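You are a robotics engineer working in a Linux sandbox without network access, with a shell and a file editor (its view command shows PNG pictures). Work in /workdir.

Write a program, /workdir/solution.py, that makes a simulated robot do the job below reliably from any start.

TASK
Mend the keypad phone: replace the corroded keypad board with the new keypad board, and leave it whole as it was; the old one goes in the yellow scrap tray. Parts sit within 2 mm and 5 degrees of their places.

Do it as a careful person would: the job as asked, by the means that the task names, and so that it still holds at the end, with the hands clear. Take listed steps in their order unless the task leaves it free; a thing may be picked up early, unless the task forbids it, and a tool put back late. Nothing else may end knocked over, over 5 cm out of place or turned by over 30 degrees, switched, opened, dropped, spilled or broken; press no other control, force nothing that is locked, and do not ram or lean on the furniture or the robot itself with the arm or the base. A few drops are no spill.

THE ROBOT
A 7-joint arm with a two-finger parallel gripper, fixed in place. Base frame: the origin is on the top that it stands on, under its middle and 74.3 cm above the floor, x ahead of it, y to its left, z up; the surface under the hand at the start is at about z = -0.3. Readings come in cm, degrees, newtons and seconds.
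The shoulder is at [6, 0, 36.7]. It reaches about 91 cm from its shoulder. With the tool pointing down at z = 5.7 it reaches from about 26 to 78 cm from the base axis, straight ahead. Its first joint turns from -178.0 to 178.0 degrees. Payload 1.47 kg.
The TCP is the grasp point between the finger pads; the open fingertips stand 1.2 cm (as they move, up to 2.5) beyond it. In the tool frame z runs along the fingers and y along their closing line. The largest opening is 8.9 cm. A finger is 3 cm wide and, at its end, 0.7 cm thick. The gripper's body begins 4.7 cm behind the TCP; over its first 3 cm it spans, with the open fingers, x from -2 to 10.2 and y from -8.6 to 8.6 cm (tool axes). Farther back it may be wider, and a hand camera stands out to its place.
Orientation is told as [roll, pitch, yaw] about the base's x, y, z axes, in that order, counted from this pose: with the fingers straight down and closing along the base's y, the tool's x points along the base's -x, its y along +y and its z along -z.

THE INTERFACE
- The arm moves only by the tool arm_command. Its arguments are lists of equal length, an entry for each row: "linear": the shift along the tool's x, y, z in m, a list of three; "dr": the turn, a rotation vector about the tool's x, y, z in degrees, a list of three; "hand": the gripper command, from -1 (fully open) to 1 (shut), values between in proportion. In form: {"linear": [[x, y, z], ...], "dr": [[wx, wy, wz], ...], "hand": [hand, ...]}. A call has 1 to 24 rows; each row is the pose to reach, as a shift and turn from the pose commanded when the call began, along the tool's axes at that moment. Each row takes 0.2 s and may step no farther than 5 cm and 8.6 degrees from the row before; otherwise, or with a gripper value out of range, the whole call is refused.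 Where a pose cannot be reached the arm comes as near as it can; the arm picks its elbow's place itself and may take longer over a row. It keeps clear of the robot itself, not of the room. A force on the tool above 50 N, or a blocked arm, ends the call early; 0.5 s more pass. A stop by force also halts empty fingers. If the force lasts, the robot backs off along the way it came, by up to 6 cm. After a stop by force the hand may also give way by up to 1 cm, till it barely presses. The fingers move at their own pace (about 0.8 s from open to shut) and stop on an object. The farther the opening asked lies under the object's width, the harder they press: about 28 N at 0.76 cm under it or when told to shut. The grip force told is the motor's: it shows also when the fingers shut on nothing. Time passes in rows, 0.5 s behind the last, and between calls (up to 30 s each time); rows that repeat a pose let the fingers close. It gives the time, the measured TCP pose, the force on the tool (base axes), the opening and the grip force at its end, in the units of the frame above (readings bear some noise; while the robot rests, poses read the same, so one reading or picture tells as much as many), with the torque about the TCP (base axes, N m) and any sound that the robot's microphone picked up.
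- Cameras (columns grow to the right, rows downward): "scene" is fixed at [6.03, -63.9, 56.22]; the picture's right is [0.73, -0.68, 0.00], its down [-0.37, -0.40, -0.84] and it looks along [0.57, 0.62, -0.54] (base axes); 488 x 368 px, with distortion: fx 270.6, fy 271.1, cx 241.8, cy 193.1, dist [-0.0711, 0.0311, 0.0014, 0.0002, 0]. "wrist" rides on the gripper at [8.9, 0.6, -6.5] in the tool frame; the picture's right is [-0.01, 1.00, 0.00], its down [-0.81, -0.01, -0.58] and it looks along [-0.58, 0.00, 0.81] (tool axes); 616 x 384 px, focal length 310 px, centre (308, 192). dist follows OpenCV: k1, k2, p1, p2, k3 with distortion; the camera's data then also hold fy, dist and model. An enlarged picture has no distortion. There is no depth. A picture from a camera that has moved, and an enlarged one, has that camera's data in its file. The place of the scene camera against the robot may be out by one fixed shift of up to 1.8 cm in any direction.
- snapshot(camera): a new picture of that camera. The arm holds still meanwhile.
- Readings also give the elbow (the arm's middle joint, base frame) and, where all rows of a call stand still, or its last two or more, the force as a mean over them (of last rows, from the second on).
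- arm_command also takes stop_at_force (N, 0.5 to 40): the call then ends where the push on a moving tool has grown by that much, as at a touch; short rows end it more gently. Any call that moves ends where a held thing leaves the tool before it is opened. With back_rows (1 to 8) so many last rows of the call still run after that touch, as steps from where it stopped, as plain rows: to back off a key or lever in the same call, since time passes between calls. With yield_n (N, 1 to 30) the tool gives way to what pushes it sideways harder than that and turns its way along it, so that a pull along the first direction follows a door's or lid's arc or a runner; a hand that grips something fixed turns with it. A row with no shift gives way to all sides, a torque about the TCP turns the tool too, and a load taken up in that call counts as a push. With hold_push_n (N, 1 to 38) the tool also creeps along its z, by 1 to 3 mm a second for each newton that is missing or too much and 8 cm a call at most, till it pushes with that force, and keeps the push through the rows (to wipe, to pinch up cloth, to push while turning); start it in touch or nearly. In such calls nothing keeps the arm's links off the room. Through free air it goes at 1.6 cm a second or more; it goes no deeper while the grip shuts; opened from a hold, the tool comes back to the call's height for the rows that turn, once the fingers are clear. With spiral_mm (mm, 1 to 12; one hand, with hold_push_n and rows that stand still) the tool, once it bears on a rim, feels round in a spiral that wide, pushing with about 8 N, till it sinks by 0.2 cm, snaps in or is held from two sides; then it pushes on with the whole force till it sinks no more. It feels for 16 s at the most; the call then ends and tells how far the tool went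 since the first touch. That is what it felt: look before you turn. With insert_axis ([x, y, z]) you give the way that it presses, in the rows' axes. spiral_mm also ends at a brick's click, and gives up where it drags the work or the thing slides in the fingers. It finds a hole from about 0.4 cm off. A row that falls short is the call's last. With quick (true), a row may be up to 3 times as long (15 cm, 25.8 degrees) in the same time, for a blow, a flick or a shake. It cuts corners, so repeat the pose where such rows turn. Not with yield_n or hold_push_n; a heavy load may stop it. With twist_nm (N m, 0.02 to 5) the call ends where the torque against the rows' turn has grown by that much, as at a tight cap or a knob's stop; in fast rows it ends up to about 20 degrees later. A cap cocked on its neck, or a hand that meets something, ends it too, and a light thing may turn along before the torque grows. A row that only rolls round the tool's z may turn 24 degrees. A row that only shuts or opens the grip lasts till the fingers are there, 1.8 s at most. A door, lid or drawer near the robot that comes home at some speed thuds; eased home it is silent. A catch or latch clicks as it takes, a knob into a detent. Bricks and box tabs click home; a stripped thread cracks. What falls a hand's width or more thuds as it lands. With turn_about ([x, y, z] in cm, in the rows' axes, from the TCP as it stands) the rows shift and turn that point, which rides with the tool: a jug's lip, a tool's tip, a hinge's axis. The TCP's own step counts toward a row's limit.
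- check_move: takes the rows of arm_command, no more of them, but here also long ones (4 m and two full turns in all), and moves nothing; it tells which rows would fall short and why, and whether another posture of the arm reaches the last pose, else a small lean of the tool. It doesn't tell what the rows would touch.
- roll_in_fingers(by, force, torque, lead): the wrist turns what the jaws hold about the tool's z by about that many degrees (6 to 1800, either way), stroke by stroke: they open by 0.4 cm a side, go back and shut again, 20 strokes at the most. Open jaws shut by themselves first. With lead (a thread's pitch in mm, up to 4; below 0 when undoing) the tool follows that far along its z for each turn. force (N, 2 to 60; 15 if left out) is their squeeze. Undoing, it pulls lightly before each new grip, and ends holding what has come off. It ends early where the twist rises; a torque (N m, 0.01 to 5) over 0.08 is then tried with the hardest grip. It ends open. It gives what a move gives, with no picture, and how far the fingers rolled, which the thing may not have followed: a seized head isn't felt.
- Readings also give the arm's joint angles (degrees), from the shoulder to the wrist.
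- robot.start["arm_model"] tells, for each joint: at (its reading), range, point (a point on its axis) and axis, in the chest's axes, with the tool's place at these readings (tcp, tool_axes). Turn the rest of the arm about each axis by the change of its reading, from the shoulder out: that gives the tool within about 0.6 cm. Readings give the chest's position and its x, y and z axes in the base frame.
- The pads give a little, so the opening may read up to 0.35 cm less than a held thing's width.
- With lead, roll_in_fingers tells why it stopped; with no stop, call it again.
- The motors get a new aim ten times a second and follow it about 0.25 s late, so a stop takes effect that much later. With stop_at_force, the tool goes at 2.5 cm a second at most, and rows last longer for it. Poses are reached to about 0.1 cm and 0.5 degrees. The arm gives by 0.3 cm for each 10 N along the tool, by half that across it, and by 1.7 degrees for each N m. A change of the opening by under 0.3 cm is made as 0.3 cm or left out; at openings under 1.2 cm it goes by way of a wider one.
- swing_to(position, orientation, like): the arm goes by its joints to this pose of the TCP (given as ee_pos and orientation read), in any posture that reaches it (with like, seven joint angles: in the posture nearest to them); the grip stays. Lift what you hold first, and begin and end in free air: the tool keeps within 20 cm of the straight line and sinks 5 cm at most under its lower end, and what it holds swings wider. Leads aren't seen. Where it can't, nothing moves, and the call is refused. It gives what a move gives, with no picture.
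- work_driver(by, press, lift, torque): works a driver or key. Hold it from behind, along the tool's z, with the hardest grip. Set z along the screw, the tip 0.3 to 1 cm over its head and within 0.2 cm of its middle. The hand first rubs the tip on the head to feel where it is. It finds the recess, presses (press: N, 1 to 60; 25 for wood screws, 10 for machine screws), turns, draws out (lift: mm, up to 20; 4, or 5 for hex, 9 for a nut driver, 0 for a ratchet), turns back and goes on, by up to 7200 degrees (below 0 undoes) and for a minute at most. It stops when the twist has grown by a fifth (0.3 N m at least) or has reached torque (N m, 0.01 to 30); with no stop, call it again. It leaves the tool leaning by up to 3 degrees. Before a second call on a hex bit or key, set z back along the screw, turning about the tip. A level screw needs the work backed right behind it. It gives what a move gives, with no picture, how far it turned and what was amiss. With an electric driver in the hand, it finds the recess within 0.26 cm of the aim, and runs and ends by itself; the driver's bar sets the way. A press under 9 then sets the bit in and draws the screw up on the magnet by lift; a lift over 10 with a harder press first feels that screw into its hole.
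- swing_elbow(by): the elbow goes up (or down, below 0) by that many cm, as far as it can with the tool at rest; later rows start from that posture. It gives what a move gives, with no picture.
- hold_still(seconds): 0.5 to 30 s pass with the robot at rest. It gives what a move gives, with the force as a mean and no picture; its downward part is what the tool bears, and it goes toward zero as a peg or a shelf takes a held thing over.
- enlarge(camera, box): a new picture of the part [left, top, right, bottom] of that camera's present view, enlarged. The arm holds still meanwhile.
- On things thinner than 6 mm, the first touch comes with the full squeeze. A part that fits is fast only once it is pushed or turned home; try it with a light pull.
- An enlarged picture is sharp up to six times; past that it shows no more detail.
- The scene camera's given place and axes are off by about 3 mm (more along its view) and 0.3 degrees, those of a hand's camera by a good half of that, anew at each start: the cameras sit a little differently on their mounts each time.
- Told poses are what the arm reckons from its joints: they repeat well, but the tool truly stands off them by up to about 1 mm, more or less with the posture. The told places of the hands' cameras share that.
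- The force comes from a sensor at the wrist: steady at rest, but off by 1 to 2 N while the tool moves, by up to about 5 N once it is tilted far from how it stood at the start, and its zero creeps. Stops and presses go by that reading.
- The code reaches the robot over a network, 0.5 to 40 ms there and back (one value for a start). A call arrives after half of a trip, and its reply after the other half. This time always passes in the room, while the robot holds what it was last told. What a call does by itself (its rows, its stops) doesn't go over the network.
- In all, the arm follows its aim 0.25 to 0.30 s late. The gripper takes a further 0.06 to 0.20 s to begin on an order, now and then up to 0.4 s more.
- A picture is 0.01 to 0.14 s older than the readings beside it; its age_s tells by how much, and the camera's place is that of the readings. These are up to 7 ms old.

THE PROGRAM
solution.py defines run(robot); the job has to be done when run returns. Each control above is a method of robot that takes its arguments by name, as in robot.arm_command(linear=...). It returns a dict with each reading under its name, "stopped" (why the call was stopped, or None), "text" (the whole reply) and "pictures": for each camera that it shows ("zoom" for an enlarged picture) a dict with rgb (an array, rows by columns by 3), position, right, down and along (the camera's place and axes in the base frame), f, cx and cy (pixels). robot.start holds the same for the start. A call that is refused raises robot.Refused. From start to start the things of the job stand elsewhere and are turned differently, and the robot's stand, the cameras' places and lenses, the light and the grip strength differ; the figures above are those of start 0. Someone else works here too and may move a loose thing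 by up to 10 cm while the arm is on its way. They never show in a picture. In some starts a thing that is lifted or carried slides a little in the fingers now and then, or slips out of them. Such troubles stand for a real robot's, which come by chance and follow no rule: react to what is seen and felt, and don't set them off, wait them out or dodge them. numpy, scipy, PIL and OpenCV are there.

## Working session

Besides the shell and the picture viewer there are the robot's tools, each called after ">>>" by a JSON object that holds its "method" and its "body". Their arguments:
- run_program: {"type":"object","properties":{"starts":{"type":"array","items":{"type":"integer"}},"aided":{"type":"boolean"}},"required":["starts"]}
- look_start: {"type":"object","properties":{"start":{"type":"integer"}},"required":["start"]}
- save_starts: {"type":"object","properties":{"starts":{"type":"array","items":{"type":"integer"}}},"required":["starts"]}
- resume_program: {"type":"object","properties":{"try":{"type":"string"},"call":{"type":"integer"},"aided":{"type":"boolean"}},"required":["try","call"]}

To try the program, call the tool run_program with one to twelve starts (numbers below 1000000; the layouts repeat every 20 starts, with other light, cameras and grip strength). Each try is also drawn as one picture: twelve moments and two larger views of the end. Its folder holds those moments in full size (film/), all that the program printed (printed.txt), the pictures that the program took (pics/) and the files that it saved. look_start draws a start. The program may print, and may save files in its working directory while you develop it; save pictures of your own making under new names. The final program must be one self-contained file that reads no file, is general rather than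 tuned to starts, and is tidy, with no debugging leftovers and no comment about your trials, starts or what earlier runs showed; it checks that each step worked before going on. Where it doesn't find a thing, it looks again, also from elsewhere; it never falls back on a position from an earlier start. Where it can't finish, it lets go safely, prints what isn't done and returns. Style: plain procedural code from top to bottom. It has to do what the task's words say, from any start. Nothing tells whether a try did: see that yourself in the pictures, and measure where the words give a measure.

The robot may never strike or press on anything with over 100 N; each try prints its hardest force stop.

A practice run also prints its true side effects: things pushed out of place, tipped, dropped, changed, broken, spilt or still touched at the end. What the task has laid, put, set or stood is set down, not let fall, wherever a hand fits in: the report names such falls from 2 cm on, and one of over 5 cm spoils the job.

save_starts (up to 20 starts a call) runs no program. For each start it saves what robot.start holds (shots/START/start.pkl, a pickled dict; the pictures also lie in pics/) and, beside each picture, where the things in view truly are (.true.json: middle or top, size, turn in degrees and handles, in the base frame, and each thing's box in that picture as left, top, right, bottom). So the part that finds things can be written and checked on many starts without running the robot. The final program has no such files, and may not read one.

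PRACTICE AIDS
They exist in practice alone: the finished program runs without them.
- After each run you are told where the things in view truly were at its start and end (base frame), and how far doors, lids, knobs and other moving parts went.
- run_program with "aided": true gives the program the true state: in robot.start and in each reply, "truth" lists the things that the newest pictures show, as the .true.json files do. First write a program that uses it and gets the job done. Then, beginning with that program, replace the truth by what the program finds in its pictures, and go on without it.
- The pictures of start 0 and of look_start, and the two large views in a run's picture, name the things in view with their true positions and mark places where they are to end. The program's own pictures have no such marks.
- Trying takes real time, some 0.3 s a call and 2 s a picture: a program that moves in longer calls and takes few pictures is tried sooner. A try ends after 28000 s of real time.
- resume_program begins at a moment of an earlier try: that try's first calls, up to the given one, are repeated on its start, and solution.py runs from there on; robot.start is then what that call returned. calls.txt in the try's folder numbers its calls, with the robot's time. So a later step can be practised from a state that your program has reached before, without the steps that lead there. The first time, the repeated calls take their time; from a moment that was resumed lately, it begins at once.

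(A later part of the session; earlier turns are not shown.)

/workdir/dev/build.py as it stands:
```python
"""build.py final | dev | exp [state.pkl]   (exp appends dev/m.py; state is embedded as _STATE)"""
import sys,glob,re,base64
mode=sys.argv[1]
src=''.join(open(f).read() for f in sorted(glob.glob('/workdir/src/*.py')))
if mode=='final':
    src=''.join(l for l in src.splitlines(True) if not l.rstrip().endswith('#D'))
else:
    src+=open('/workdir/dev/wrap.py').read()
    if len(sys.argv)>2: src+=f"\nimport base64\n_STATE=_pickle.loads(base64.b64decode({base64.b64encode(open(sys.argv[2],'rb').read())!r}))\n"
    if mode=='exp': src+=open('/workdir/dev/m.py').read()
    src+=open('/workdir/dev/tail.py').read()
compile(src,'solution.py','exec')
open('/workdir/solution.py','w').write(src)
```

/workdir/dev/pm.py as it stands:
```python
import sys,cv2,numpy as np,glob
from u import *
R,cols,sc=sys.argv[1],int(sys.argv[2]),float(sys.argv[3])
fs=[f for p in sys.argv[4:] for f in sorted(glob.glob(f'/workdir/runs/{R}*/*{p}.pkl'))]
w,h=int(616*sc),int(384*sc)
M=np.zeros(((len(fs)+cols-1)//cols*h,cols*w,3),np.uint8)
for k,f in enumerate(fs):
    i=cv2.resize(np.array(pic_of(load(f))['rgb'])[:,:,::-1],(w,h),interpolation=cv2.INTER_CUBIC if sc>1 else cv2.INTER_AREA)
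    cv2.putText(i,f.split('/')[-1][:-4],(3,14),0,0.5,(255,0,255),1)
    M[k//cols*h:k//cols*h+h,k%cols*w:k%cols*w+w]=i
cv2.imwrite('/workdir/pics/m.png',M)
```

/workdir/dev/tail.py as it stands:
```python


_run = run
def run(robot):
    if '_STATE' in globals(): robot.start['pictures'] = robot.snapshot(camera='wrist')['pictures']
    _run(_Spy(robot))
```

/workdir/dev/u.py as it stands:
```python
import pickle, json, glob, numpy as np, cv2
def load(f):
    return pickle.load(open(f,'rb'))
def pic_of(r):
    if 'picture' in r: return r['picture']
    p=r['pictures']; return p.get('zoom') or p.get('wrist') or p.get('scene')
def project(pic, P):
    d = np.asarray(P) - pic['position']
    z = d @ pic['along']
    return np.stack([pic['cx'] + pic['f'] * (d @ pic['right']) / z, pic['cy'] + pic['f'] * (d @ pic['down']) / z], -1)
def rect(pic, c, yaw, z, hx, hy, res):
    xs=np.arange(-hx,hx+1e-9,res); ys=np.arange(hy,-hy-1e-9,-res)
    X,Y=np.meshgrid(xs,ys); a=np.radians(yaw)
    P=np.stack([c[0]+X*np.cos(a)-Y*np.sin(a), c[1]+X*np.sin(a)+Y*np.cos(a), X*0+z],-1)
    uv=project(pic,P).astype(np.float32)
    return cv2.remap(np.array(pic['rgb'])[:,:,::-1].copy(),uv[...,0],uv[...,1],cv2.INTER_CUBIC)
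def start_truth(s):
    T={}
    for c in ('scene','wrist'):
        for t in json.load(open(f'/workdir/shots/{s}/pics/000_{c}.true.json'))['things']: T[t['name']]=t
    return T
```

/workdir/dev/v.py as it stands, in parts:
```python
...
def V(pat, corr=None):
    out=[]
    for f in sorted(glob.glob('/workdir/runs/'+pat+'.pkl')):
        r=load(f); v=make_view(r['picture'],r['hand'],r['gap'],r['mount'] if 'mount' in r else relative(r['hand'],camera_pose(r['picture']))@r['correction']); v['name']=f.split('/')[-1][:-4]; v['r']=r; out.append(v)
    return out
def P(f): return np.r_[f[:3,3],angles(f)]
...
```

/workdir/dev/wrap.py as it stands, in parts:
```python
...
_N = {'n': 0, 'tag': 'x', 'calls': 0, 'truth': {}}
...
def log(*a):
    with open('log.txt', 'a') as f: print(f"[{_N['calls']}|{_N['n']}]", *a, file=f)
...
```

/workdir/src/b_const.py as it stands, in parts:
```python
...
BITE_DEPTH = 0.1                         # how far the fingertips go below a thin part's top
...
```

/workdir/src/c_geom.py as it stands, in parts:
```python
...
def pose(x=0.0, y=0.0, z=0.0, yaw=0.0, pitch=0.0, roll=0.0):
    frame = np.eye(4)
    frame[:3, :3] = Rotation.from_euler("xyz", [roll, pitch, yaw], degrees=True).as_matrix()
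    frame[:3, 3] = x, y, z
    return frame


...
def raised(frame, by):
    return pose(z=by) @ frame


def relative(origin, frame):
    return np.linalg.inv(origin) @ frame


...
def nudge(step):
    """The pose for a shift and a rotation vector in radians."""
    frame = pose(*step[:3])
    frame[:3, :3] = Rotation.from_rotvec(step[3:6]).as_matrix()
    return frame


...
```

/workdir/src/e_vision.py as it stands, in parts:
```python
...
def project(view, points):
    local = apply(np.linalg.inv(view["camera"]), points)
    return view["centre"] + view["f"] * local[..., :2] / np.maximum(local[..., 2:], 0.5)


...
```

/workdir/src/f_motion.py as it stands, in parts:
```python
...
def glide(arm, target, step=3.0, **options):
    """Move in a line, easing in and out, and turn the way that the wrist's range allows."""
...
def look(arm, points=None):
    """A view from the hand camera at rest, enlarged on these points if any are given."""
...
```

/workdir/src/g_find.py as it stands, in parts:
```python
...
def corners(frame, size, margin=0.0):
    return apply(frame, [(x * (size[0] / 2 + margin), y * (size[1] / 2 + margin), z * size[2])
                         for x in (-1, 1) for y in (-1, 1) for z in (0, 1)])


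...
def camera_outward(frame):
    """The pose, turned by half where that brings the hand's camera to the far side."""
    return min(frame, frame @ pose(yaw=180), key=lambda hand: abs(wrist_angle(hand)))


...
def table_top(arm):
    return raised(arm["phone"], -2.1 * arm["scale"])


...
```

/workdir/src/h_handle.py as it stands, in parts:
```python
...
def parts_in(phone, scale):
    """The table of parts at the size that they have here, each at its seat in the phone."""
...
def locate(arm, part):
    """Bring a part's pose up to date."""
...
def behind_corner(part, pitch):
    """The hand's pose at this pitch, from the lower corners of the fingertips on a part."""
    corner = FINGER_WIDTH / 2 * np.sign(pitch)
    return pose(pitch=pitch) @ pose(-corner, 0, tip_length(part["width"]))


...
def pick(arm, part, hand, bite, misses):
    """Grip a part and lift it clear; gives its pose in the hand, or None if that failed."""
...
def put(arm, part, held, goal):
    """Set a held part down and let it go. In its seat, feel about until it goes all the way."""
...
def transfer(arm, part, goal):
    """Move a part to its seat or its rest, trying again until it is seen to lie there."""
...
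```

```bash
cd /workdir; cat > dev/m.py <<'EOF'

def scrap_board(arm):
    b = arm['parts']['old board']; spot = table_top(arm) @ pose(-1, -10)
    b['rest'] = spot; b['slack'] = 1
    b['grips'] = [(0, -.26, 0), (0, -.18, 0), None]
    transfer(arm, b, 'rest'); b['spot'] = spot; b['rest'] = raised(spot, 50)
    def T(t):
        look(arm, corners(b['at'], b['size'], 3)); x = _N['truth']['corroded keypad board']; log('EXP', t, x['centre'], x['yaw'], x['tilt'], x['foot_top_z'])
    s = arm['scale']
    for width, x, h in ((3.65, 0, .13), (3.65, -.1, .16), (3.65, 0, .11), (1.61, -4.64, .12)):
        b['width'] = width * s
        hand = camera_outward(b['at'] @ pose(x * s, 0, h)) @ behind_corner(b, 0)
        held = pick(arm, b, hand, False, 0); T(f'bracket {width} {x} {h} {held is not None}')
        if held is not None:
            glide(arm, raised(arm['aim'], 1.5) @ pose(y=2), 1.5); arm['robot'].hold_still(seconds=10); T('  later')
            put(arm, b, held, 'spot')
        locate(arm, b)
    raise RuntimeError('over')
EOF
ls runs/042_start8/*.st; python dev/build.py exp $(ls runs/042_start8/state_old*rest*.st | head -1)
```

```text
runs/042_start8/state_display_rest_275.st
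runs/042_start8/state_display_seat_544.st
runs/042_start8/state_display_seat_730.st
runs/042_start8/state_dome_sheet_rest_153.st
runs/042_start8/state_dome_sheet_seat_591.st
runs/042_start8/state_earpiece_rest_329.st
runs/042_start8/state_earpiece_seat_494.st
runs/042_start8/state_earpiece_seat_721.st
runs/042_start8/state_front_shell_rest_56.st
runs/042_start8/state_front_shell_seat_748.st
runs/042_start8/state_keymat_rest_99.st
runs/042_start8/state_keymat_seat_654.st
runs/042_start8/state_keymat_seat_739.st
runs/042_start8/state_new_board_seat_433.st
runs/042_start8/state_new_board_seat_535.st
runs/042_start8/state_new_board_seat_582.st
runs/042_start8/state_new_board_seat_645.st
runs/042_start8/state_new_board_seat_712.st
runs/042_start8/state_old_board_rest_382.st
runs/042_start8/state_press_795.st
```

>>> {"method": "resume_program", "body": {"try": "042_start8", "call": 382, "aided": true}}

```text
start 8: the program ran to its end; ended at 775 s after 165 calls; force stops 0; side effects: none; picture: runs/044_start8/film.png
truly, at the start (base frame, cm): new keypad board middle [64.9, 32.1, 1.1], turned 8.0 degrees; rubber keymat middle [47.8, 26.5, 2.5], turned 3.0 degrees; red front shell middle [45.0, 26.4, 2.2], turned 3.0 degrees; yellow scrap tray top [63.7, 10.3, 0.0], turned 19.0 degrees; copper heat plate middle [11.5, 31.7, 0.9], turned 3.0 degrees; camera bezel middle [11.5, 25.4, 0.9], turned 3.0 degrees; link ribbon middle [5.9, 37.1, 1.0], turned 3.0 degrees; spare parts mat middle [25.9, 26.5, 0.2], turned 3.0 degrees; selfie camera middle [11.5, 19.9, 1.0], turned 3.0 degrees; small parts mat middle [6.5, 25.6, 0.2], turned 3.0 degrees; keypad phone leaflet middle [43.6, 53.1, 12.4], turned 2.0 degrees; bare phone chassis middle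 [-14.0, 23.6, 1.2], turned 3.0 degrees; smartphone leaflet middle [-15.3, 50.9, 12.4], turned 3.0 degrees
truly, at the end (base frame, cm): new keypad board middle [64.9, 32.1, 1.1], turned 8.0 degrees; small display middle [23.9, 18.3, 0.9], turned 3.0 degrees; white dome sheet middle [29.8, 26.2, 0.8], turned 3.0 degrees; rubber keymat middle [22.5, 25.9, 1.0], turned 3.0 degrees; red front shell middle [25.8, 34.1, 1.2], turned 3.0 degrees; corroded keypad board middle [44.8, 16.3, -0.1], turned 3.0 degrees; yellow scrap tray top [63.7, 10.3, 0.0], turned 19.0 degrees; yellow scrap tray middle [63.7, 10.3, 0.7], turned 19.0 degrees; circuit board mat middle [64.5, 35.3, 0.3], turned 8.0 degrees; spare parts mat middle [25.9, 26.5, 0.2], turned 3.0 degrees; keypad phone leaflet middle [43.6, 53.1, 12.4], turned 2.0 degrees
Stopped: over. Not done: scrap the old board, rebuild it on the new board, close the shell.
```

```bash
cd /workdir; bash dev/L 044_start8 'EXP|FAILED|grip |BLOCK' | cut -c1-200; python - <<'EOF'
import json,glob,numpy as np
for s in range(20):
    T={}
    for f in glob.glob(f'/workdir/shots/{s}/**/*.true.json',recursive=True):
        t=json.load(open(f)); t=t.get('things',t) if isinstance(t,dict) else t
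        for x in t: T[x['name']]=x
    if 'red front shell' not in T and not any('front shell' in k for k in T): print(s,list(T)); continue
    p=[v for k,v in T.items() if 'front shell' in k][0]; a=np.radians(p['yaw']); R=np.array([[np.cos(a),np.sin(a)],[-np.sin(a),np.cos(a)]])
    c=lambda x:x.get('centre',x.get('top'))
    print(s,c(p)[:2],p['yaw'],[(k[:9],np.round(R@(np.array(c(T[k])[:2])-c(p)[:2]),1).tolist(),T[k].get('yaw',0)-p['yaw']) for k in ('spare parts mat','yellow scrap tray','new keypad board') if k in T])
EOF
```

```text
[413|5] grip .002 -.009 [45.06, 26.42, 4.21] [-.2, .0, 2.9] F [.5, .0, .8] gap 4.08 grip 17.8 []
[416|6] up [45.04, 26.45, 5.27] [-.1, .0, 2.9] F [.3, .1, .4] gap 4.08 grip 17.9 []
[423|7] down [44.54, 16.43, 2.04] [-.1, .0, 3.0] F [.3, .1, .5] gap 4.08 grip 17.9 ['stopped in row 5: the force on the tool changed by']
[444|10] STOPPED [44.56, 16.42, 2.52] [-.4, .3, -176.7] F [1.0, .7, 3.3] gap 3.4 grip .0 ['stopped in row 3: the held thing left the tool; th']
[445|10] grip .285 .150 [44.49, 16.37, 2.34] [-.1, .1, -176.8] F [-2.0, -1.5, 10.3] gap 3.44 grip 1.8 []
[445|10] PICK FAILED old board 
[449|11] EXP bracket 3.65 0 .13 False [44.6, 16.3, -.1] 4.0 0 [-.4, .1]
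[471|14] grip .285 .216 [44.67, 16.4, 2.43] [-.2, .6, -176.1] F [.6, -.1, 4.5] gap 3.44 grip .5 []
[471|14] PICK FAILED old board 
[475|15] EXP bracket 3.65 -.1 .16 False [44.6, 16.2, -.1] 4.0 0 [-.4, .1]
[505|18] STOPPED [44.71, 16.17, 2.35] [-.1, .1, -176.7] F [-.3, .3, 1.1] gap 3.44 grip .4 ['stopped in row 4: the held thing left the tool; th']
[506|18] grip .285 .161 [44.72, 16.18, 2.33] [-.1, .1, -176.7] F [-1.4, .0, 5.0] gap 3.44 grip .2 []
[506|18] PICK FAILED old board 
[510|19] EXP bracket 3.65 0 .11 False [44.7, 16.2, -.1] 3.0 0 [-.4, .1]
[528|22] grip .203 .100 [40.1, 15.93, 2.37] [.0, .0, -176.9] F [-.9, -.6, 4.5] gap 1.44 grip .0 []
[528|22] PICK FAILED old board 
[532|23] EXP bracket 1.61 -4.64 .12 False [44.8, 16.3, -.1] 3.0 0 [-.4, .1]
0 [45.3, 23.8] -6.0 [('spare par', [-19.0, 0.8], 0.0), ('yellow sc', [8.2, -12.9], 21.0), ('new keypa', [18.9, 4.4], 0.0)]
1 [52.4, 20.2] -128.0 [('yellow sc', [10.4, -13.8], -23.0), ('new keypa', [21.2, 3.5], -5.0)]
2 [44.5, 12.9] -138.0 [('yellow sc', [20.9, -10.3], 22.0), ('new keypa', [20.6, 3.5], -3.0)]
3 [46.4, 21.9] -129.0 [('spare par', [-19.0, 0.9], 0.0), ('yellow sc', [11.6, -16.7], 12.0), ('new keypa', [21.7, 2.9], 1.0)]
4 [45.6, 24.7] -1.0 [('yellow sc', [14.7, -8.0], 11.0), ('new keypa', [23.0, 4.4], 0.0)]
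5 [49.3, 19.6] -134.0 [('yellow sc', [6.3, -21.3], -27.0), ('new keypa', [20.7, 2.5], 2.0)]
6 [40.6, 8.3] -140.0 [('spare par', [-19.0, 0.8], 0.0), ('yellow sc', [10.0, -10.9], 3.0), ('new keypa', [20.1, 2.5], 1.0)]
7 [51.0, 11.9] -132.0 [('spare par', [-19.1, 0.9], 0.0), ('yellow sc', [8.7, -14.3], 312.0), ('new keypa', [21.0, 3.9], 5.0)]
8 [45.0, 26.4] 3.0 [('spare par', [-19.1, 1.1], 0.0), ('yellow sc', [17.8, -17.1], 16.0), ('new keypa', [20.2, 4.7], 5.0)]
9 [43.2, 8.8] -137.0 [('spare par', [-19.1, 0.8], 0.0), ('yellow sc', [12.5, -13.9], -19.0), ('new keypa', [19.0, 4.2], 0.0)]
10 [43.2, 19.3] -130.0 [('spare par', [-19.0, 0.9], 0.0), ('yellow sc', [14.9, -16.9], -32.0), ('new keypa', [19.5, 2.6], 3.0)]
11 [48.6, 15.1] -134.0 [('spare par', [-19.0, 1.0], 0.0), ('yellow sc', [7.2, -14.9], -2.0), ('new keypa', [21.6, 3.6], -7.0)]
12 [54.1, 12.6] -136.0 [('spare par', [-19.0, 0.9], 0.0), ('yellow sc', [20.9, -15.2], -4.0), ('new keypa', [18.5, 2.2], -1.0)]
13 [49.4, 19.3] -131.0 [('yellow sc', [20.3, -11.3], 0.0), ('new keypa', [24.6, 4.0], -7.0)]
14 [45.2, 23.1] -130.0 [('spare par', [-19.0, 1.0], 0.0), ('yellow sc', [20.4, -7.8], -5.0), ('new keypa', [18.0, 4.1], 2.0)]
15 [50.0, 21.8] -7.0 [('yellow sc', [21.0, -15.1], -20.0), ('new keypa', [20.9, 2.9], 4.0)]
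16 [58.2, -12.3] -44.0 [('yellow sc', [16.9, -13.2], 2.0), ('new keypa', [17.5, 2.5], 4.0)]
17 [49.7, 13.8] -136.0 [('spare par', [-19.0, 1.2], 0.0), ('yellow sc', [8.8, -16.5], 18.0), ('new keypa', [17.9, 2.4], 3.0)]
18 [49.5, 10.5] -139.0 [('spare par', [-18.9, 1.1], 0.0), ('yellow sc', [5.3, -12.3], 14.0), ('new keypa', [24.4, -2.1], -16.0)]
19 [44.8, 20.8] -130.0 [('spare par', [-19.1, 1.0], 0.0), ('yellow sc', [10.1, -18.7], -35.0), ('new keypa', [24.7, 3.7], -7.0)]
```

```bash
cd /workdir/dev; ls ../runs/044_start8/*.pkl | head -12; python pm.py 044_start8 2 1.3 '002_*' '008_*' '009_*' '010_*'
```

```text
../runs/044_start8/001_x.pkl
../runs/044_start8/002_x.pkl
../runs/044_start8/003_board_insp.pkl
../runs/044_start8/004_board_insp.pkl
../runs/044_start8/005_board_insp.pkl
../runs/044_start8/006_board_pick.pkl
../runs/044_start8/007_board_put.pkl
../runs/044_start8/008_board_insp.pkl
../runs/044_start8/009_board_insp.pkl
../runs/044_start8/010_board_insp.pkl
../runs/044_start8/011_board_pick.pkl
../runs/044_start8/012_board_insp.pkl
```

View /workdir/pics/m.png

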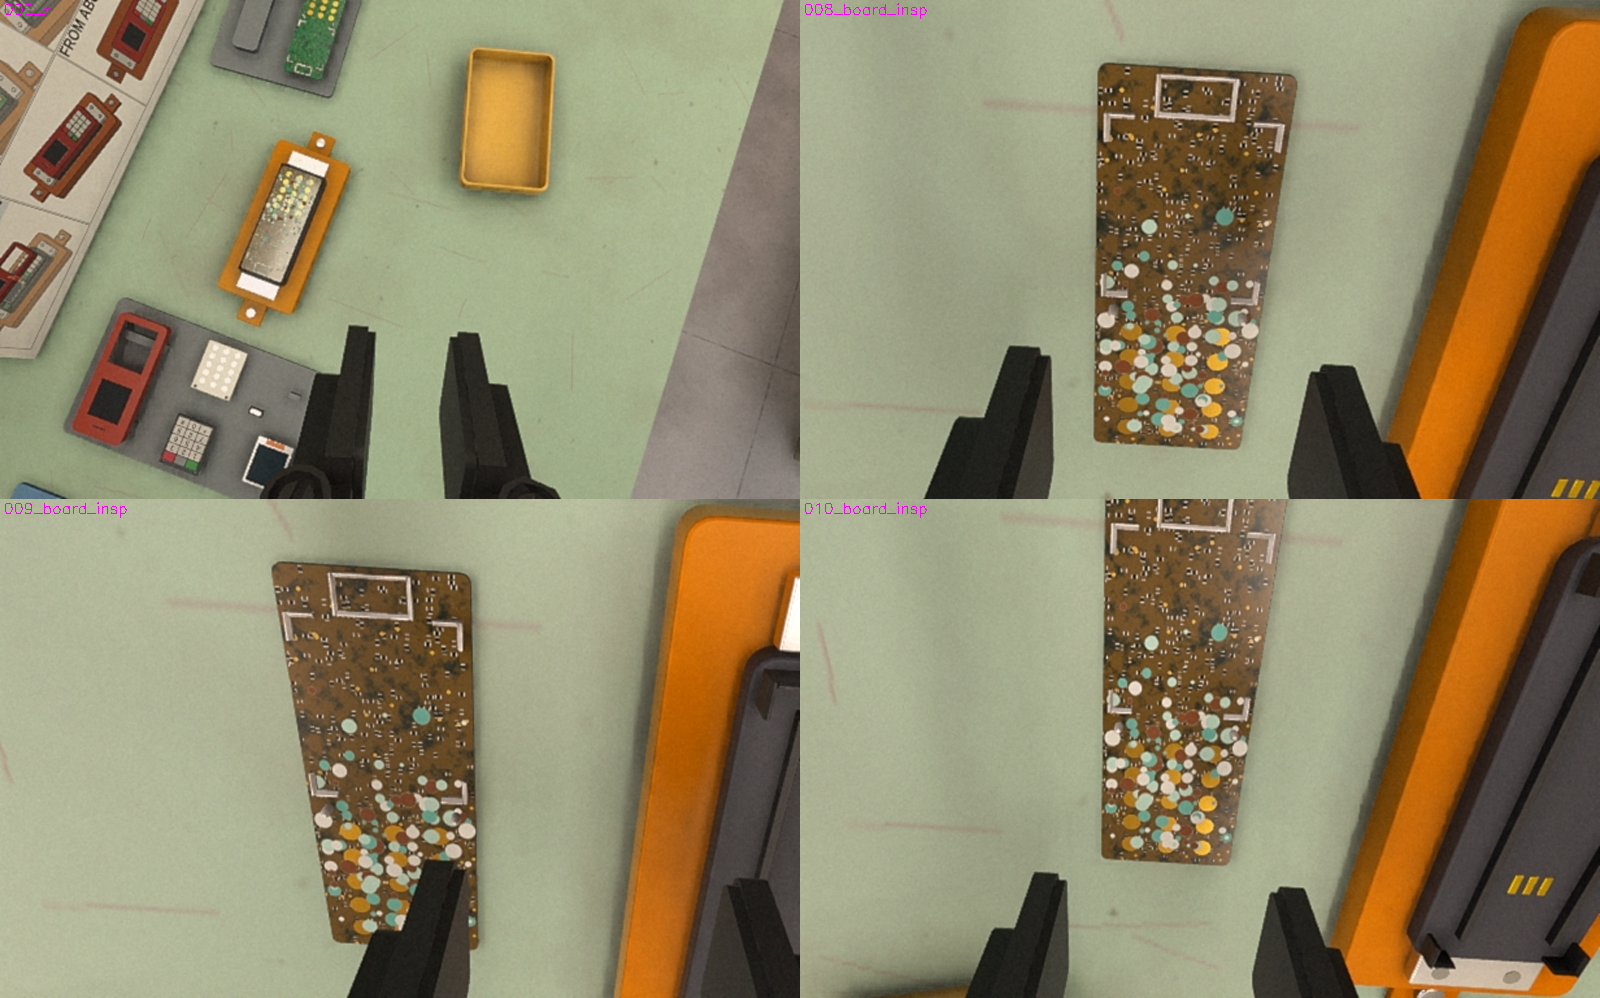

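```bash
cd /workdir; cat > dev/m.py <<'EOF'

def scrap_board(arm):
    global BITE_DEPTH
    b = arm['parts']['old board']; spot = table_top(arm) @ pose(-1, -10)
    b['rest'] = spot; b['slack'] = 1
    b['grips'] = [(0, -.26, 0), (0, -.18, 0), None]
    transfer(arm, b, 'rest'); b['spot'] = spot; b['rest'] = raised(spot, 50)
    def T(t):
        look(arm, corners(b['at'], b['size'], 3)); x = _N['truth']['corroded keypad board']; log('EXP', t, x['centre'], x['yaw'], x['tilt'], x['foot_top_z'])
    s = arm['scale']
    for width, x, lean, depth, sq, yaw in ((3.4, 1.9, 0, -.02, .25, 0), (3.65, -.2, -15, -.01, .25, 0), (3.4, .55, -15, -.01, .25, 0), (3.65, -.2, 24, -.01, .25, 180), (3.4, .6, 24, -.01, .25, 180), (3.65, -.2, 12, -.01, .12, 180), (4.0, 0, 24, .1, .1, 180), (4.0, 0, 24, .3, .15, 180)):
        b['width'] = width * s; BITE_DEPTH = depth; b['squeeze'] = sq
        hand = b['at'] @ pose(x * s, 0, .1, yaw) @ behind_corner(b, lean)
        held = pick(arm, b, hand, True, 0); T(f'grip {width} {x} {lean} {depth} {sq} {held is not None}')
        if held is not None:
            glide(arm, raised(arm['aim'], 1.5) @ pose(y=2), 1.5); arm['robot'].hold_still(seconds=10); T('  later')
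            put(arm, b, held, 'spot')
        locate(arm, b)
    raise RuntimeError('over')
EOF
python dev/build.py exp $(ls runs/042_start8/state_old*rest*.st | head -1)
```

```text
(no output)
```

>>> {"method": "resume_program", "body": {"try": "042_start8", "call": 382, "aided": true}}

```text
start 8: the program ran to its end; ended at 1148 s after 444 calls; force stops 1, the hardest at 50 N; side effects: none; picture: runs/045_start8/film.png
truly, at the start (base frame, cm): new keypad board middle [64.9, 32.1, 1.1], turned 8.0 degrees; rubber keymat middle [47.8, 26.5, 2.5], turned 3.0 degrees; red front shell middle [45.0, 26.4, 2.2], turned 3.0 degrees; yellow scrap tray top [63.7, 10.3, 0.0], turned 19.0 degrees; copper heat plate middle [11.5, 31.7, 0.9], turned 3.0 degrees; camera bezel middle [11.5, 25.4, 0.9], turned 3.0 degrees; link ribbon middle [5.9, 37.1, 1.0], turned 3.0 degrees; spare parts mat middle [25.9, 26.5, 0.2], turned 3.0 degrees; selfie camera middle [11.5, 19.9, 1.0], turned 3.0 degrees; small parts mat middle [6.5, 25.6, 0.2], turned 3.0 degrees; keypad phone leaflet middle [43.6, 53.1, 12.4], turned 2.0 degrees; bare phone chassis middle [-14.0, 23.6, 1.2], turned 3.0 degrees; smartphone leaflet middle [-15.3, 50.9, 12.4], turned 3.0 degrees
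truly, at the end (base frame, cm): new keypad board middle [64.9, 32.1, 1.1], turned 8.0 degrees; small display middle [23.9, 18.3, 0.9], turned 3.0 degrees; white dome sheet middle [29.8, 26.2, 0.8], turned 3.0 degrees; rubber keymat middle [22.5, 25.9, 1.0], turned 3.0 degrees; red front shell middle [25.8, 34.1, 1.2], turned 3.0 degrees; corroded keypad board middle [44.4, 16.4, -0.1], turned 3.0 degrees; yellow scrap tray top [63.7, 10.3, 0.0], turned 19.0 degrees; yellow scrap tray middle [63.7, 10.3, 0.7], turned 19.0 degrees; spare parts mat middle [25.9, 26.5, 0.2], turned 3.0 degrees; circuit board mat middle [64.5, 35.3, 0.3], turned 8.0 degrees; keypad phone leaflet middle [43.6, 53.1, 12.4], turned 2.0 degrees
Stopped: over. Not done: scrap the old board, rebuild it on the new board, close the shell.
```

```bash
cd /workdir; bash dev/L 045_start8 'EXP|FAILED|grip |BLOCK|top' | cut -c1-170
```

```text
[404|5] grip .002 .002 [45.05, 26.38, 4.23] [-.2, -.1, 3.1] F [.4, -.4, .7] gap 4.08 grip 18.4 []
[407|6] up [45.02, 26.42, 5.32] [-.2, -.1, 3.1] F [.7, .1, .2] gap 4.08 grip 18.8 []
[414|7] down [44.52, 16.4, 2.03] [-.1, -.2, 2.7] F [.2, -.1, .6] gap 4.08 grip 18.1 ['stopped in row 6: the force on the tool changed by']
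[434|11] top .014
[442|11] STOPPED [46.56, 16.58, 2.58] [.1, .0, 2.9] F [.4, .0, .6] gap 3.24 grip .0 ['stopped in row 4: the held thing left the tool; th']
[443|11] grip .230 .309 [46.61, 16.62, 2.53] [.3, -.2, 3.0] F [.2, .6, 6.6] gap 3.24 grip .6 []
[443|11] PICK FAILED old board bite 
[447|12] EXP grip 3.4 1.9 0 -.02 .25 False [44.4, 16.8, -.1] 4.0 0 [-.4, .1]
[474|19] top .028
[498|19] grip .045 .018 [44.9, 16.84, 2.53] [.1, -15.2, 3.9] F [.0, .1, .3] gap 3.68 grip 17.2 []
[501|20] up [44.96, 16.82, 3.57] [.1, -15.2, 3.9] F [-.2, .0, .5] gap 3.68 grip 16.8 []
[503|21] EXP grip 3.65 -.2 -15 -.01 .25 True [44.4, 16.8, .9] 4.0 0 [.7, 1.1]
[507|22] EXP later [44.2, 18.8, 2.4] 4.0 0 [2.2, 2.7]
[516|23] down [45.0, 16.37, 2.53] [.1, -15.2, 2.4] F [-.1, -.3, .0] gap 3.68 grip 16.5 ['stopped in row 10: the force on the tool changed b']
[537|27] top .023
[546|27] STOPPED [45.81, 16.43, 2.74] [.0, -15.2, 2.3] F [-.3, .9, 4.9] gap 3.32 grip .2 ['stopped in row 4: the force on the tool passed its']
[547|27] grip .150 .058 [45.87, 16.37, 2.58] [-.1, -15.1, 2.3] F [-.4, -.6, 8.0] gap 3.32 grip .7 []
[547|27] PICK FAILED old board bite 
[551|28] EXP grip 3.4 .55 -15 -.01 .25 False [44.5, 15.7, -.1] 2.0 0 [-.4, .1]
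[579|35] top .003
[600|35] grip .005 .005 [44.69, 15.73, 2.59] [.1, 24.2, -177.4] F [-.6, .4, .5] gap 3.72 grip 17.7 []
[603|36] up [44.69, 15.69, 3.6] [.1, 24.2, -177.5] F [-.4, -.2, .4] gap 3.72 grip 17.2 []
[605|37] EXP grip 3.65 -.2 24 -.01 .25 True [44.5, 15.7, .9] 2.0 0 [.6, 1.1]
[609|38] EXP later [44.6, 13.7, 2.4] 2.0 0 [2.1, 2.6]
[627|39] down [44.57, 16.41, 2.63] [-.1, 24.2, -177.2] F [-.5, .4, 1.0] gap 3.72 grip 17.7 ['stopped in row 8: the force on the tool changed by']
[650|43] top .02
[662|43] STOPPED [45.47, 16.52, 2.87] [-.2, 24.2, -177.5] F [.1, .9, 3.2] gap 3.12 grip .0 ['stopped in row 4: the held thing left the tool; th']
[663|43] grip .190 .016 [45.45, 16.47, 2.62] [-.1, 24.1, -177.6] F [-.6, .3, 2.4] gap 3.28 grip .7 []
[663|43] PICK FAILED old board bite 
[667|44] EXP grip 3.4 .6 24 -.01 .25 False [44.7, 16.3, -.1] 3.0 0 [-.4, .1]
[687|48] top .024
[703|48] STOPPED [45.5, 16.36, 2.47] [.2, 12.0, -177.4] F [.0, -.1, -.2] gap 4.28 grip 1.5 ['stopped in row 4: the held thing left the tool; th']
[704|48] grip .005 .019 [45.5, 16.36, 2.47] [.2, 12.0, -177.4] F [-.2, .2, -.1] gap 3.72 grip 2.3 []
[707|49] up [45.55, 16.37, 3.49] [.2, 12.0, -177.4] F [-.5, .1, -.2] gap 3.72 grip 2.5 []
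[709|50] EXP grip 3.65 -.2 12 -.01 .12 True [44.7, 16.3, .9] 3.0 0 [.7, 1.1]
[713|51] EXP later [44.8, 14.3, 2.4] 3.0 0 [2.2, 2.6]
[720|52] down [45.26, 16.39, 2.44] [.2, 12.0, -177.4] F [-.3, .1, -.4] gap 3.72 grip 2.1 ['stopped in row 9: the force on the tool changed by']
[742|56] top .041
[754|56] grip .082 -.004 [44.85, 16.4, 2.46] [.1, 23.9, -177.3] F [-.8, .1, .8] gap 4.0 grip .5 []
[757|57] up [44.85, 16.38, 3.57] [.1, 23.9, -177.3] F [-.8, .4, .2] gap 3.96 grip .1 []
[757|57] PICK FAILED old board bite 
[762|58] EXP grip 4.0 0 24 .1 .1 False [44.4, 16.4, -.1] 3.0 0 [-.4, .1]
[782|62] top .028
[789|62] grip .042 .166 [44.84, 16.49, 2.41] [.0, 24.0, -177.4] F [-2.1, 1.4, 4.7] gap 4.04 grip 1.5 []
[792|63] up [44.89, 16.36, 3.29] [.1, 24.0, -177.4] F [-.3, .0, .3] gap 4.04 grip 1.7 []
[794|64] EXP grip 4.0 0 24 .3 .15 True [44.5, 16.3, .7] 3.0 0 [.5, 1.0]
[798|65] EXP later [44.6, 14.3, 2.3] 3.0 0 [2.0, 2.5]
[808|66] down [44.81, 16.47, 2.42] [.0, 24.0, -177.4] F [-.9, .1, 1.1] gap 4.04 grip 1.6 ['stopped in row 8: the force on the tool changed by']
```

```bash
cd /workdir/dev; ls ../runs/042_start2/*.pkl | sed 's/.*\///' | tail -70 | tr '\n' ' '; python -c "import cv2; print(cv2.__version__, hasattr(cv2,'SIFT_create'))"; bash L 042_start2 'TRUE corr|LOCATE old|CARRY' | cut -c1-200; ls ../runs/042_start2/*.st
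```

```text
110_board_put.pkl 111_board_insp.pkl 112_board_insp.pkl 113_board_insp.pkl 114_board_seek.pkl 115_board_seek.pkl 116_board_seek.pkl 117_board_seek.pkl 118_board_seek.pkl 119_board_insp.pkl 120_board_insp.pkl 121_board_insp.pkl 122_board_seek.pkl 123_board_seek.pkl 124_board_seek.pkl 125_board_seek.pkl 126_board_seek.pkl 127_board_seek.pkl 128_board_seek.pkl 129_board_seek.pkl 130_board_seek.pkl 131_board_insp.pkl 132_board_insp.pkl 133_board_insp.pkl 134_board_seek.pkl 135_board_seek.pkl 136_board_seek.pkl 137_board_seek.pkl 138_board_seek.pkl 139_board_seek.pkl 140_board_seek.pkl 141_board_insp.pkl 142_board_insp.pkl 143_board_insp.pkl 144_board_insp.pkl 145_board_insp.pkl 146_board_insp.pkl 147_board_seek.pkl 148_board_seek.pkl 149_board_seek.pkl 150_board_seek.pkl 151_board_seek.pkl 152_board_seek.pkl 153_board_seek.pkl 154_board_seek.pkl 155_board_seek.pkl 156_board_insp.pkl 157_board_insp.pkl 158_board_insp.pkl 159_board_insp.pkl 160_board_insp.pkl 161_board_insp.pkl 162_board_insp.pkl 163_board_insp.pkl 164_board_insp.pkl 165_board_insp.pkl 166_board_insp.pkl 167_board_insp.pkl 168_board_seek.pkl 169_board_seek.pkl 170_board_seek.pkl 171_board_seek.pkl 172_board_seek.pkl 173_board_seek.pkl 174_board_seek.pkl 175_board_seek.pkl 176_board_seek.pkl 177_board_insp.pkl 178_board_insp.pkl 179_board_insp.pkl 4.12.0 True
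[352|74] LOCATE old board [.01 -.001 .012 .19 -. -.] .72
[352|74] TRUE corroded keypad board [44.4, 12.9, 2.4] [11.0, 4.2, .5] -138.0 0 [2.2, 2.7]
[492|108] LOCATE old board [.021 -.01 .001 .076 . -.] .72
[492|108] TRUE corroded keypad board [44.4, 12.9, 2.4] [11.0, 4.2, .5] -138.0 0 [2.2, 2.7]
[509|109] TRUE corroded keypad board [44.4, 12.9, 3.5] [11.0, 4.2, .5] -138.0 0 [3.3, 3.8]
[511|109] CARRY STOPPED
[511|109] TRUE corroded keypad board [34.0, 13.3, 1.2] [11.0, 4.2, .5] -147.0 13 [-.3, 2.7]
[524|113] LOCATE old board [-.727 .708 -.012 -3.47 -. -.] .17
[524|113] TRUE corroded keypad board [34.0, 13.2, 1.1] [11.0, 4.2, .5] -147.0 13 [-.4, 2.5]
../runs/042_start2/state_display_rest_361.st
../runs/042_start2/state_dome_sheet_rest_187.st
../runs/042_start2/state_earpiece_rest_402.st
../runs/042_start2/state_front_shell_rest_92.st
../runs/042_start2/state_keymat_rest_136.st
../runs/042_start2/state_old_board_rest_481.st
../runs/042_start2/state_old_board_seat_342.st
```

```bash
cd /workdir/dev; cat > t15.py <<'EOF'
from v import *
import pickle,time
S=pickle.load(open('/workdir/runs/042_start2/state_old_board_rest_481.st','rb'))
parts=parts_in(S['phone'],S['scale']); b=parts['old board']
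def features(view):
    grey=cv2.cvtColor(view['rgb'],cv2.COLOR_RGB2GRAY).astype(np.uint8)
    k,d=cv2.SIFT_create(contrastThreshold=0.02).detectAndCompute(grey,view['free'].astype(np.uint8))
    return (np.array([p.pt for p in k])-view['centre'])/view['f'],d
def learn(views,frame,size):
    P_,D=[],[]
    for v in views:
        rays,d=features(v); cam=relative(frame,v['camera']); r=np.c_[rays,np.ones(len(rays))]@cam[:3,:3].T
        p=cam[:3,3]+r*((0.1-cam[2,3])/r[:,2:]); on=np.all(np.abs(p[:,:2])<size[:2]/2-.15,1); P_.append(p[on]); D.append(d[on])
    return np.vstack(P_),np.vstack(D)
pts,desc=learn(V('042_start2/10[678]_*'),b['at'],b['size']); print(len(pts))
ims=[]
for v in V('042_start2/1[1-7]?_board_seek')+V('042_start2/10[0-5]_*'):
    t=time.time(); rays,d=features(v)
    m=[a for a,c in cv2.BFMatcher().knnMatch(desc,d,2) if a.distance<.8*c.distance]
    if len(m)<6: print(v['name'],len(m)); continue
    ok,rv,tv,inl=cv2.solvePnPRansac(pts[[a.queryIdx for a in m]],rays[[a.trainIdx for a in m]]*v['f'],np.diag([v['f'],v['f'],1.]),None,iterationsCount=1000,reprojectionError=2,flags=cv2.SOLVEPNP_SQPNP)
    print(v['name'],round(v['f']),len(m),ok and (len(inl),P(v['camera']@nudge(np.r_[tv[:,0],rv[:,0]]))),project(v,np.array([34,13.2,1.1])).round(),round(time.time()-t,2))
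EOF
python t15.py
```

```text
1607
114_board_seek 344 184 (114, array([  33.854,   13.149,    0.46 , -147.548,  -15.434,   -2.591])) [295. 142.] 0.1
115_board_seek 596 361 (195, array([  33.888,   13.18 ,    0.563, -147.247,  -14.434,   -0.94 ])) [158. 246.] 0.05
116_board_seek 599 373 (204, array([  33.894,   13.174,    0.553, -147.63 ,  -14.156,   -1.505])) [123. 247.] 0.08
117_board_seek 599 94 (30, array([  33.828,   13.039,    0.259, -147.008,  -15.481,    4.935])) [136. 244.] 0.14
118_board_seek 602 79 (35, array([  33.988,   13.232,    0.848, -147.432,  -11.66 ,   -0.941])) [106. 245.] 0.07
122_board_seek 344 207 (128, array([  33.918,   13.167,    0.563, -147.408,  -14.937,   -3.188])) [294. 142.] 0.05
123_board_seek 596 368 (236, array([  33.915,   13.173,    0.564, -147.484,  -13.74 ,   -1.208])) [152. 246.] 0.05
124_board_seek 564 334 (181, array([  33.911,   13.174,    0.544, -147.49 ,  -13.84 ,   -2.496])) [139. 233.] 0.07
125_board_seek 507 294 (201, array([  33.913,   13.176,    0.544, -147.263,  -14.733,   -0.628])) [161. 210.] 0.06
126_board_seek 576 357 (208, array([  33.906,   13.174,    0.534, -147.372,  -13.932,   -1.278])) [138. 238.] 0.05
127_board_seek 599 109 (14, array([  33.909,   13.042,    0.366, -150.84 ,  -29.665,   23.473])) [139. 245.] 0.13
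128_board_seek 567 105 (39, array([  33.888,   13.082,    0.347, -147.691,  -15.695,   -1.449])) [113. 232.] 0.11
129_board_seek 512 108 (14, array([  33.438,   12.579,   -0.802, -151.3  ,  -38.682,    8.401])) [162. 209.] 0.13
130_board_seek 579 87 (21, array([  33.856,   12.972,    0.277, -153.309,  -37.752,   26.565])) [103. 237.] 0.14
134_board_seek 344 187 (107, array([  33.878,   13.162,    0.639, -147.457,  -13.239,   -0.602])) [300. 202.] 0.05
135_board_seek 764 382 (200, array([  33.834,   13.152,    0.553, -147.51 ,  -13.512,   -0.924])) [149. 328.] 0.1
136_board_seek 740 235 (162, array([  33.885,   13.182,    0.653, -147.495,  -13.116,   -0.432])) [152. 361.] 0.04
137_board_seek 644 147 (95, array([  33.931,   13.208,    0.751, -147.474,  -12.951,    0.22 ])) [150. 378.] 0.05
138_board_seek 768 151 (86, array([  34.037,   13.283,    0.95 , -147.529,  -10.832,   -0.458])) [122. 329.] 0.06
139_board_seek 740 134 (53, array([  33.876,   13.056,    0.504, -147.292,  -13.224,    0.043])) [128. 360.] 0.09
140_board_seek 644 77 (38, array([  33.836,   12.98 ,    0.403, -147.065,  -13.519,    2.128])) [124. 376.] 0.08
147_board_seek 344 206 (153, array([  33.946,   13.213,    0.612, -147.346,  -14.851,   -2.079])) [291.  93.] 0.09
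148_board_seek 800 136 (12, array([  31.158,   -3.823,    0.011, -143.722,    0.974,  -13.212])) [ 16. -75.] 0.16
149_board_seek 587 352 (146, array([  33.992,   13.235,    0.77 , -147.046,  -17.881,    1.371])) [287. 160.] 0.09
150_board_seek 821 95 (33, array([  31.416,   -3.557,    0.7  , -141.415,   -0.265,    0.099])) [   1. -112.] 0.12
151_board_seek 543 328 (168, array([  33.959,   13.219,    0.641, -147.649,  -13.109,   -2.186])) [289. 148.] 0.06
152_board_seek 803 96 (22, array([  31.58 ,   -2.757,    1.557, -140.839,    3.069,   -0.884])) [ 41. -74.] 0.14
153_board_seek 590 104 (10, array([  33.884,   13.223,    0.353, -147.728,  -14.508,  -16.422])) [243. 158.] 0.13
154_board_seek 821 102 (22, array([  31.394,   -4.183,   -0.015, -141.391,   -0.231,    3.255])) [  24. -113.] 0.13Traceback (most recent call last):
  File "/workdir/dev/t15.py", line 21, in <module>
    ok,rv,tv,inl=cv2.solvePnPRansac(pts[[a.queryIdx for a in m]],rays[[a.trainIdx for a in m]]*v['f'],np.diag([v['f'],v['f'],1.]),None,iterationsCount=1000,reprojectionError=2,flags=cv2.SOLVEPNP_SQPNP)
                 ~~~~~~~~~~~~~~~~~~^^^^^^^^^^^^^^^^^^^^^^^^^^^^^^^^^^^^^^^^^^^^^^^^^^^^^^^^^^^^^^^^^^^^^^^^^^^^^^^^^^^^^^^^^^^^^^^^^^^^^^^^^^^^^^^^^^^^^^^^^^^^^^^^^^^^^^^^^^^^^^^^^^^^^^^^^^^^^^^^^^^^^^
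cv2.error: OpenCV(4.12.0) /io/opencv/modules/calib3d/src/sqpnp.cpp:238: error: (-215:Assertion failed) point_coordinate_variance >= POINT_VARIANCE_THRESHOLD in function 'computeOmega'
```

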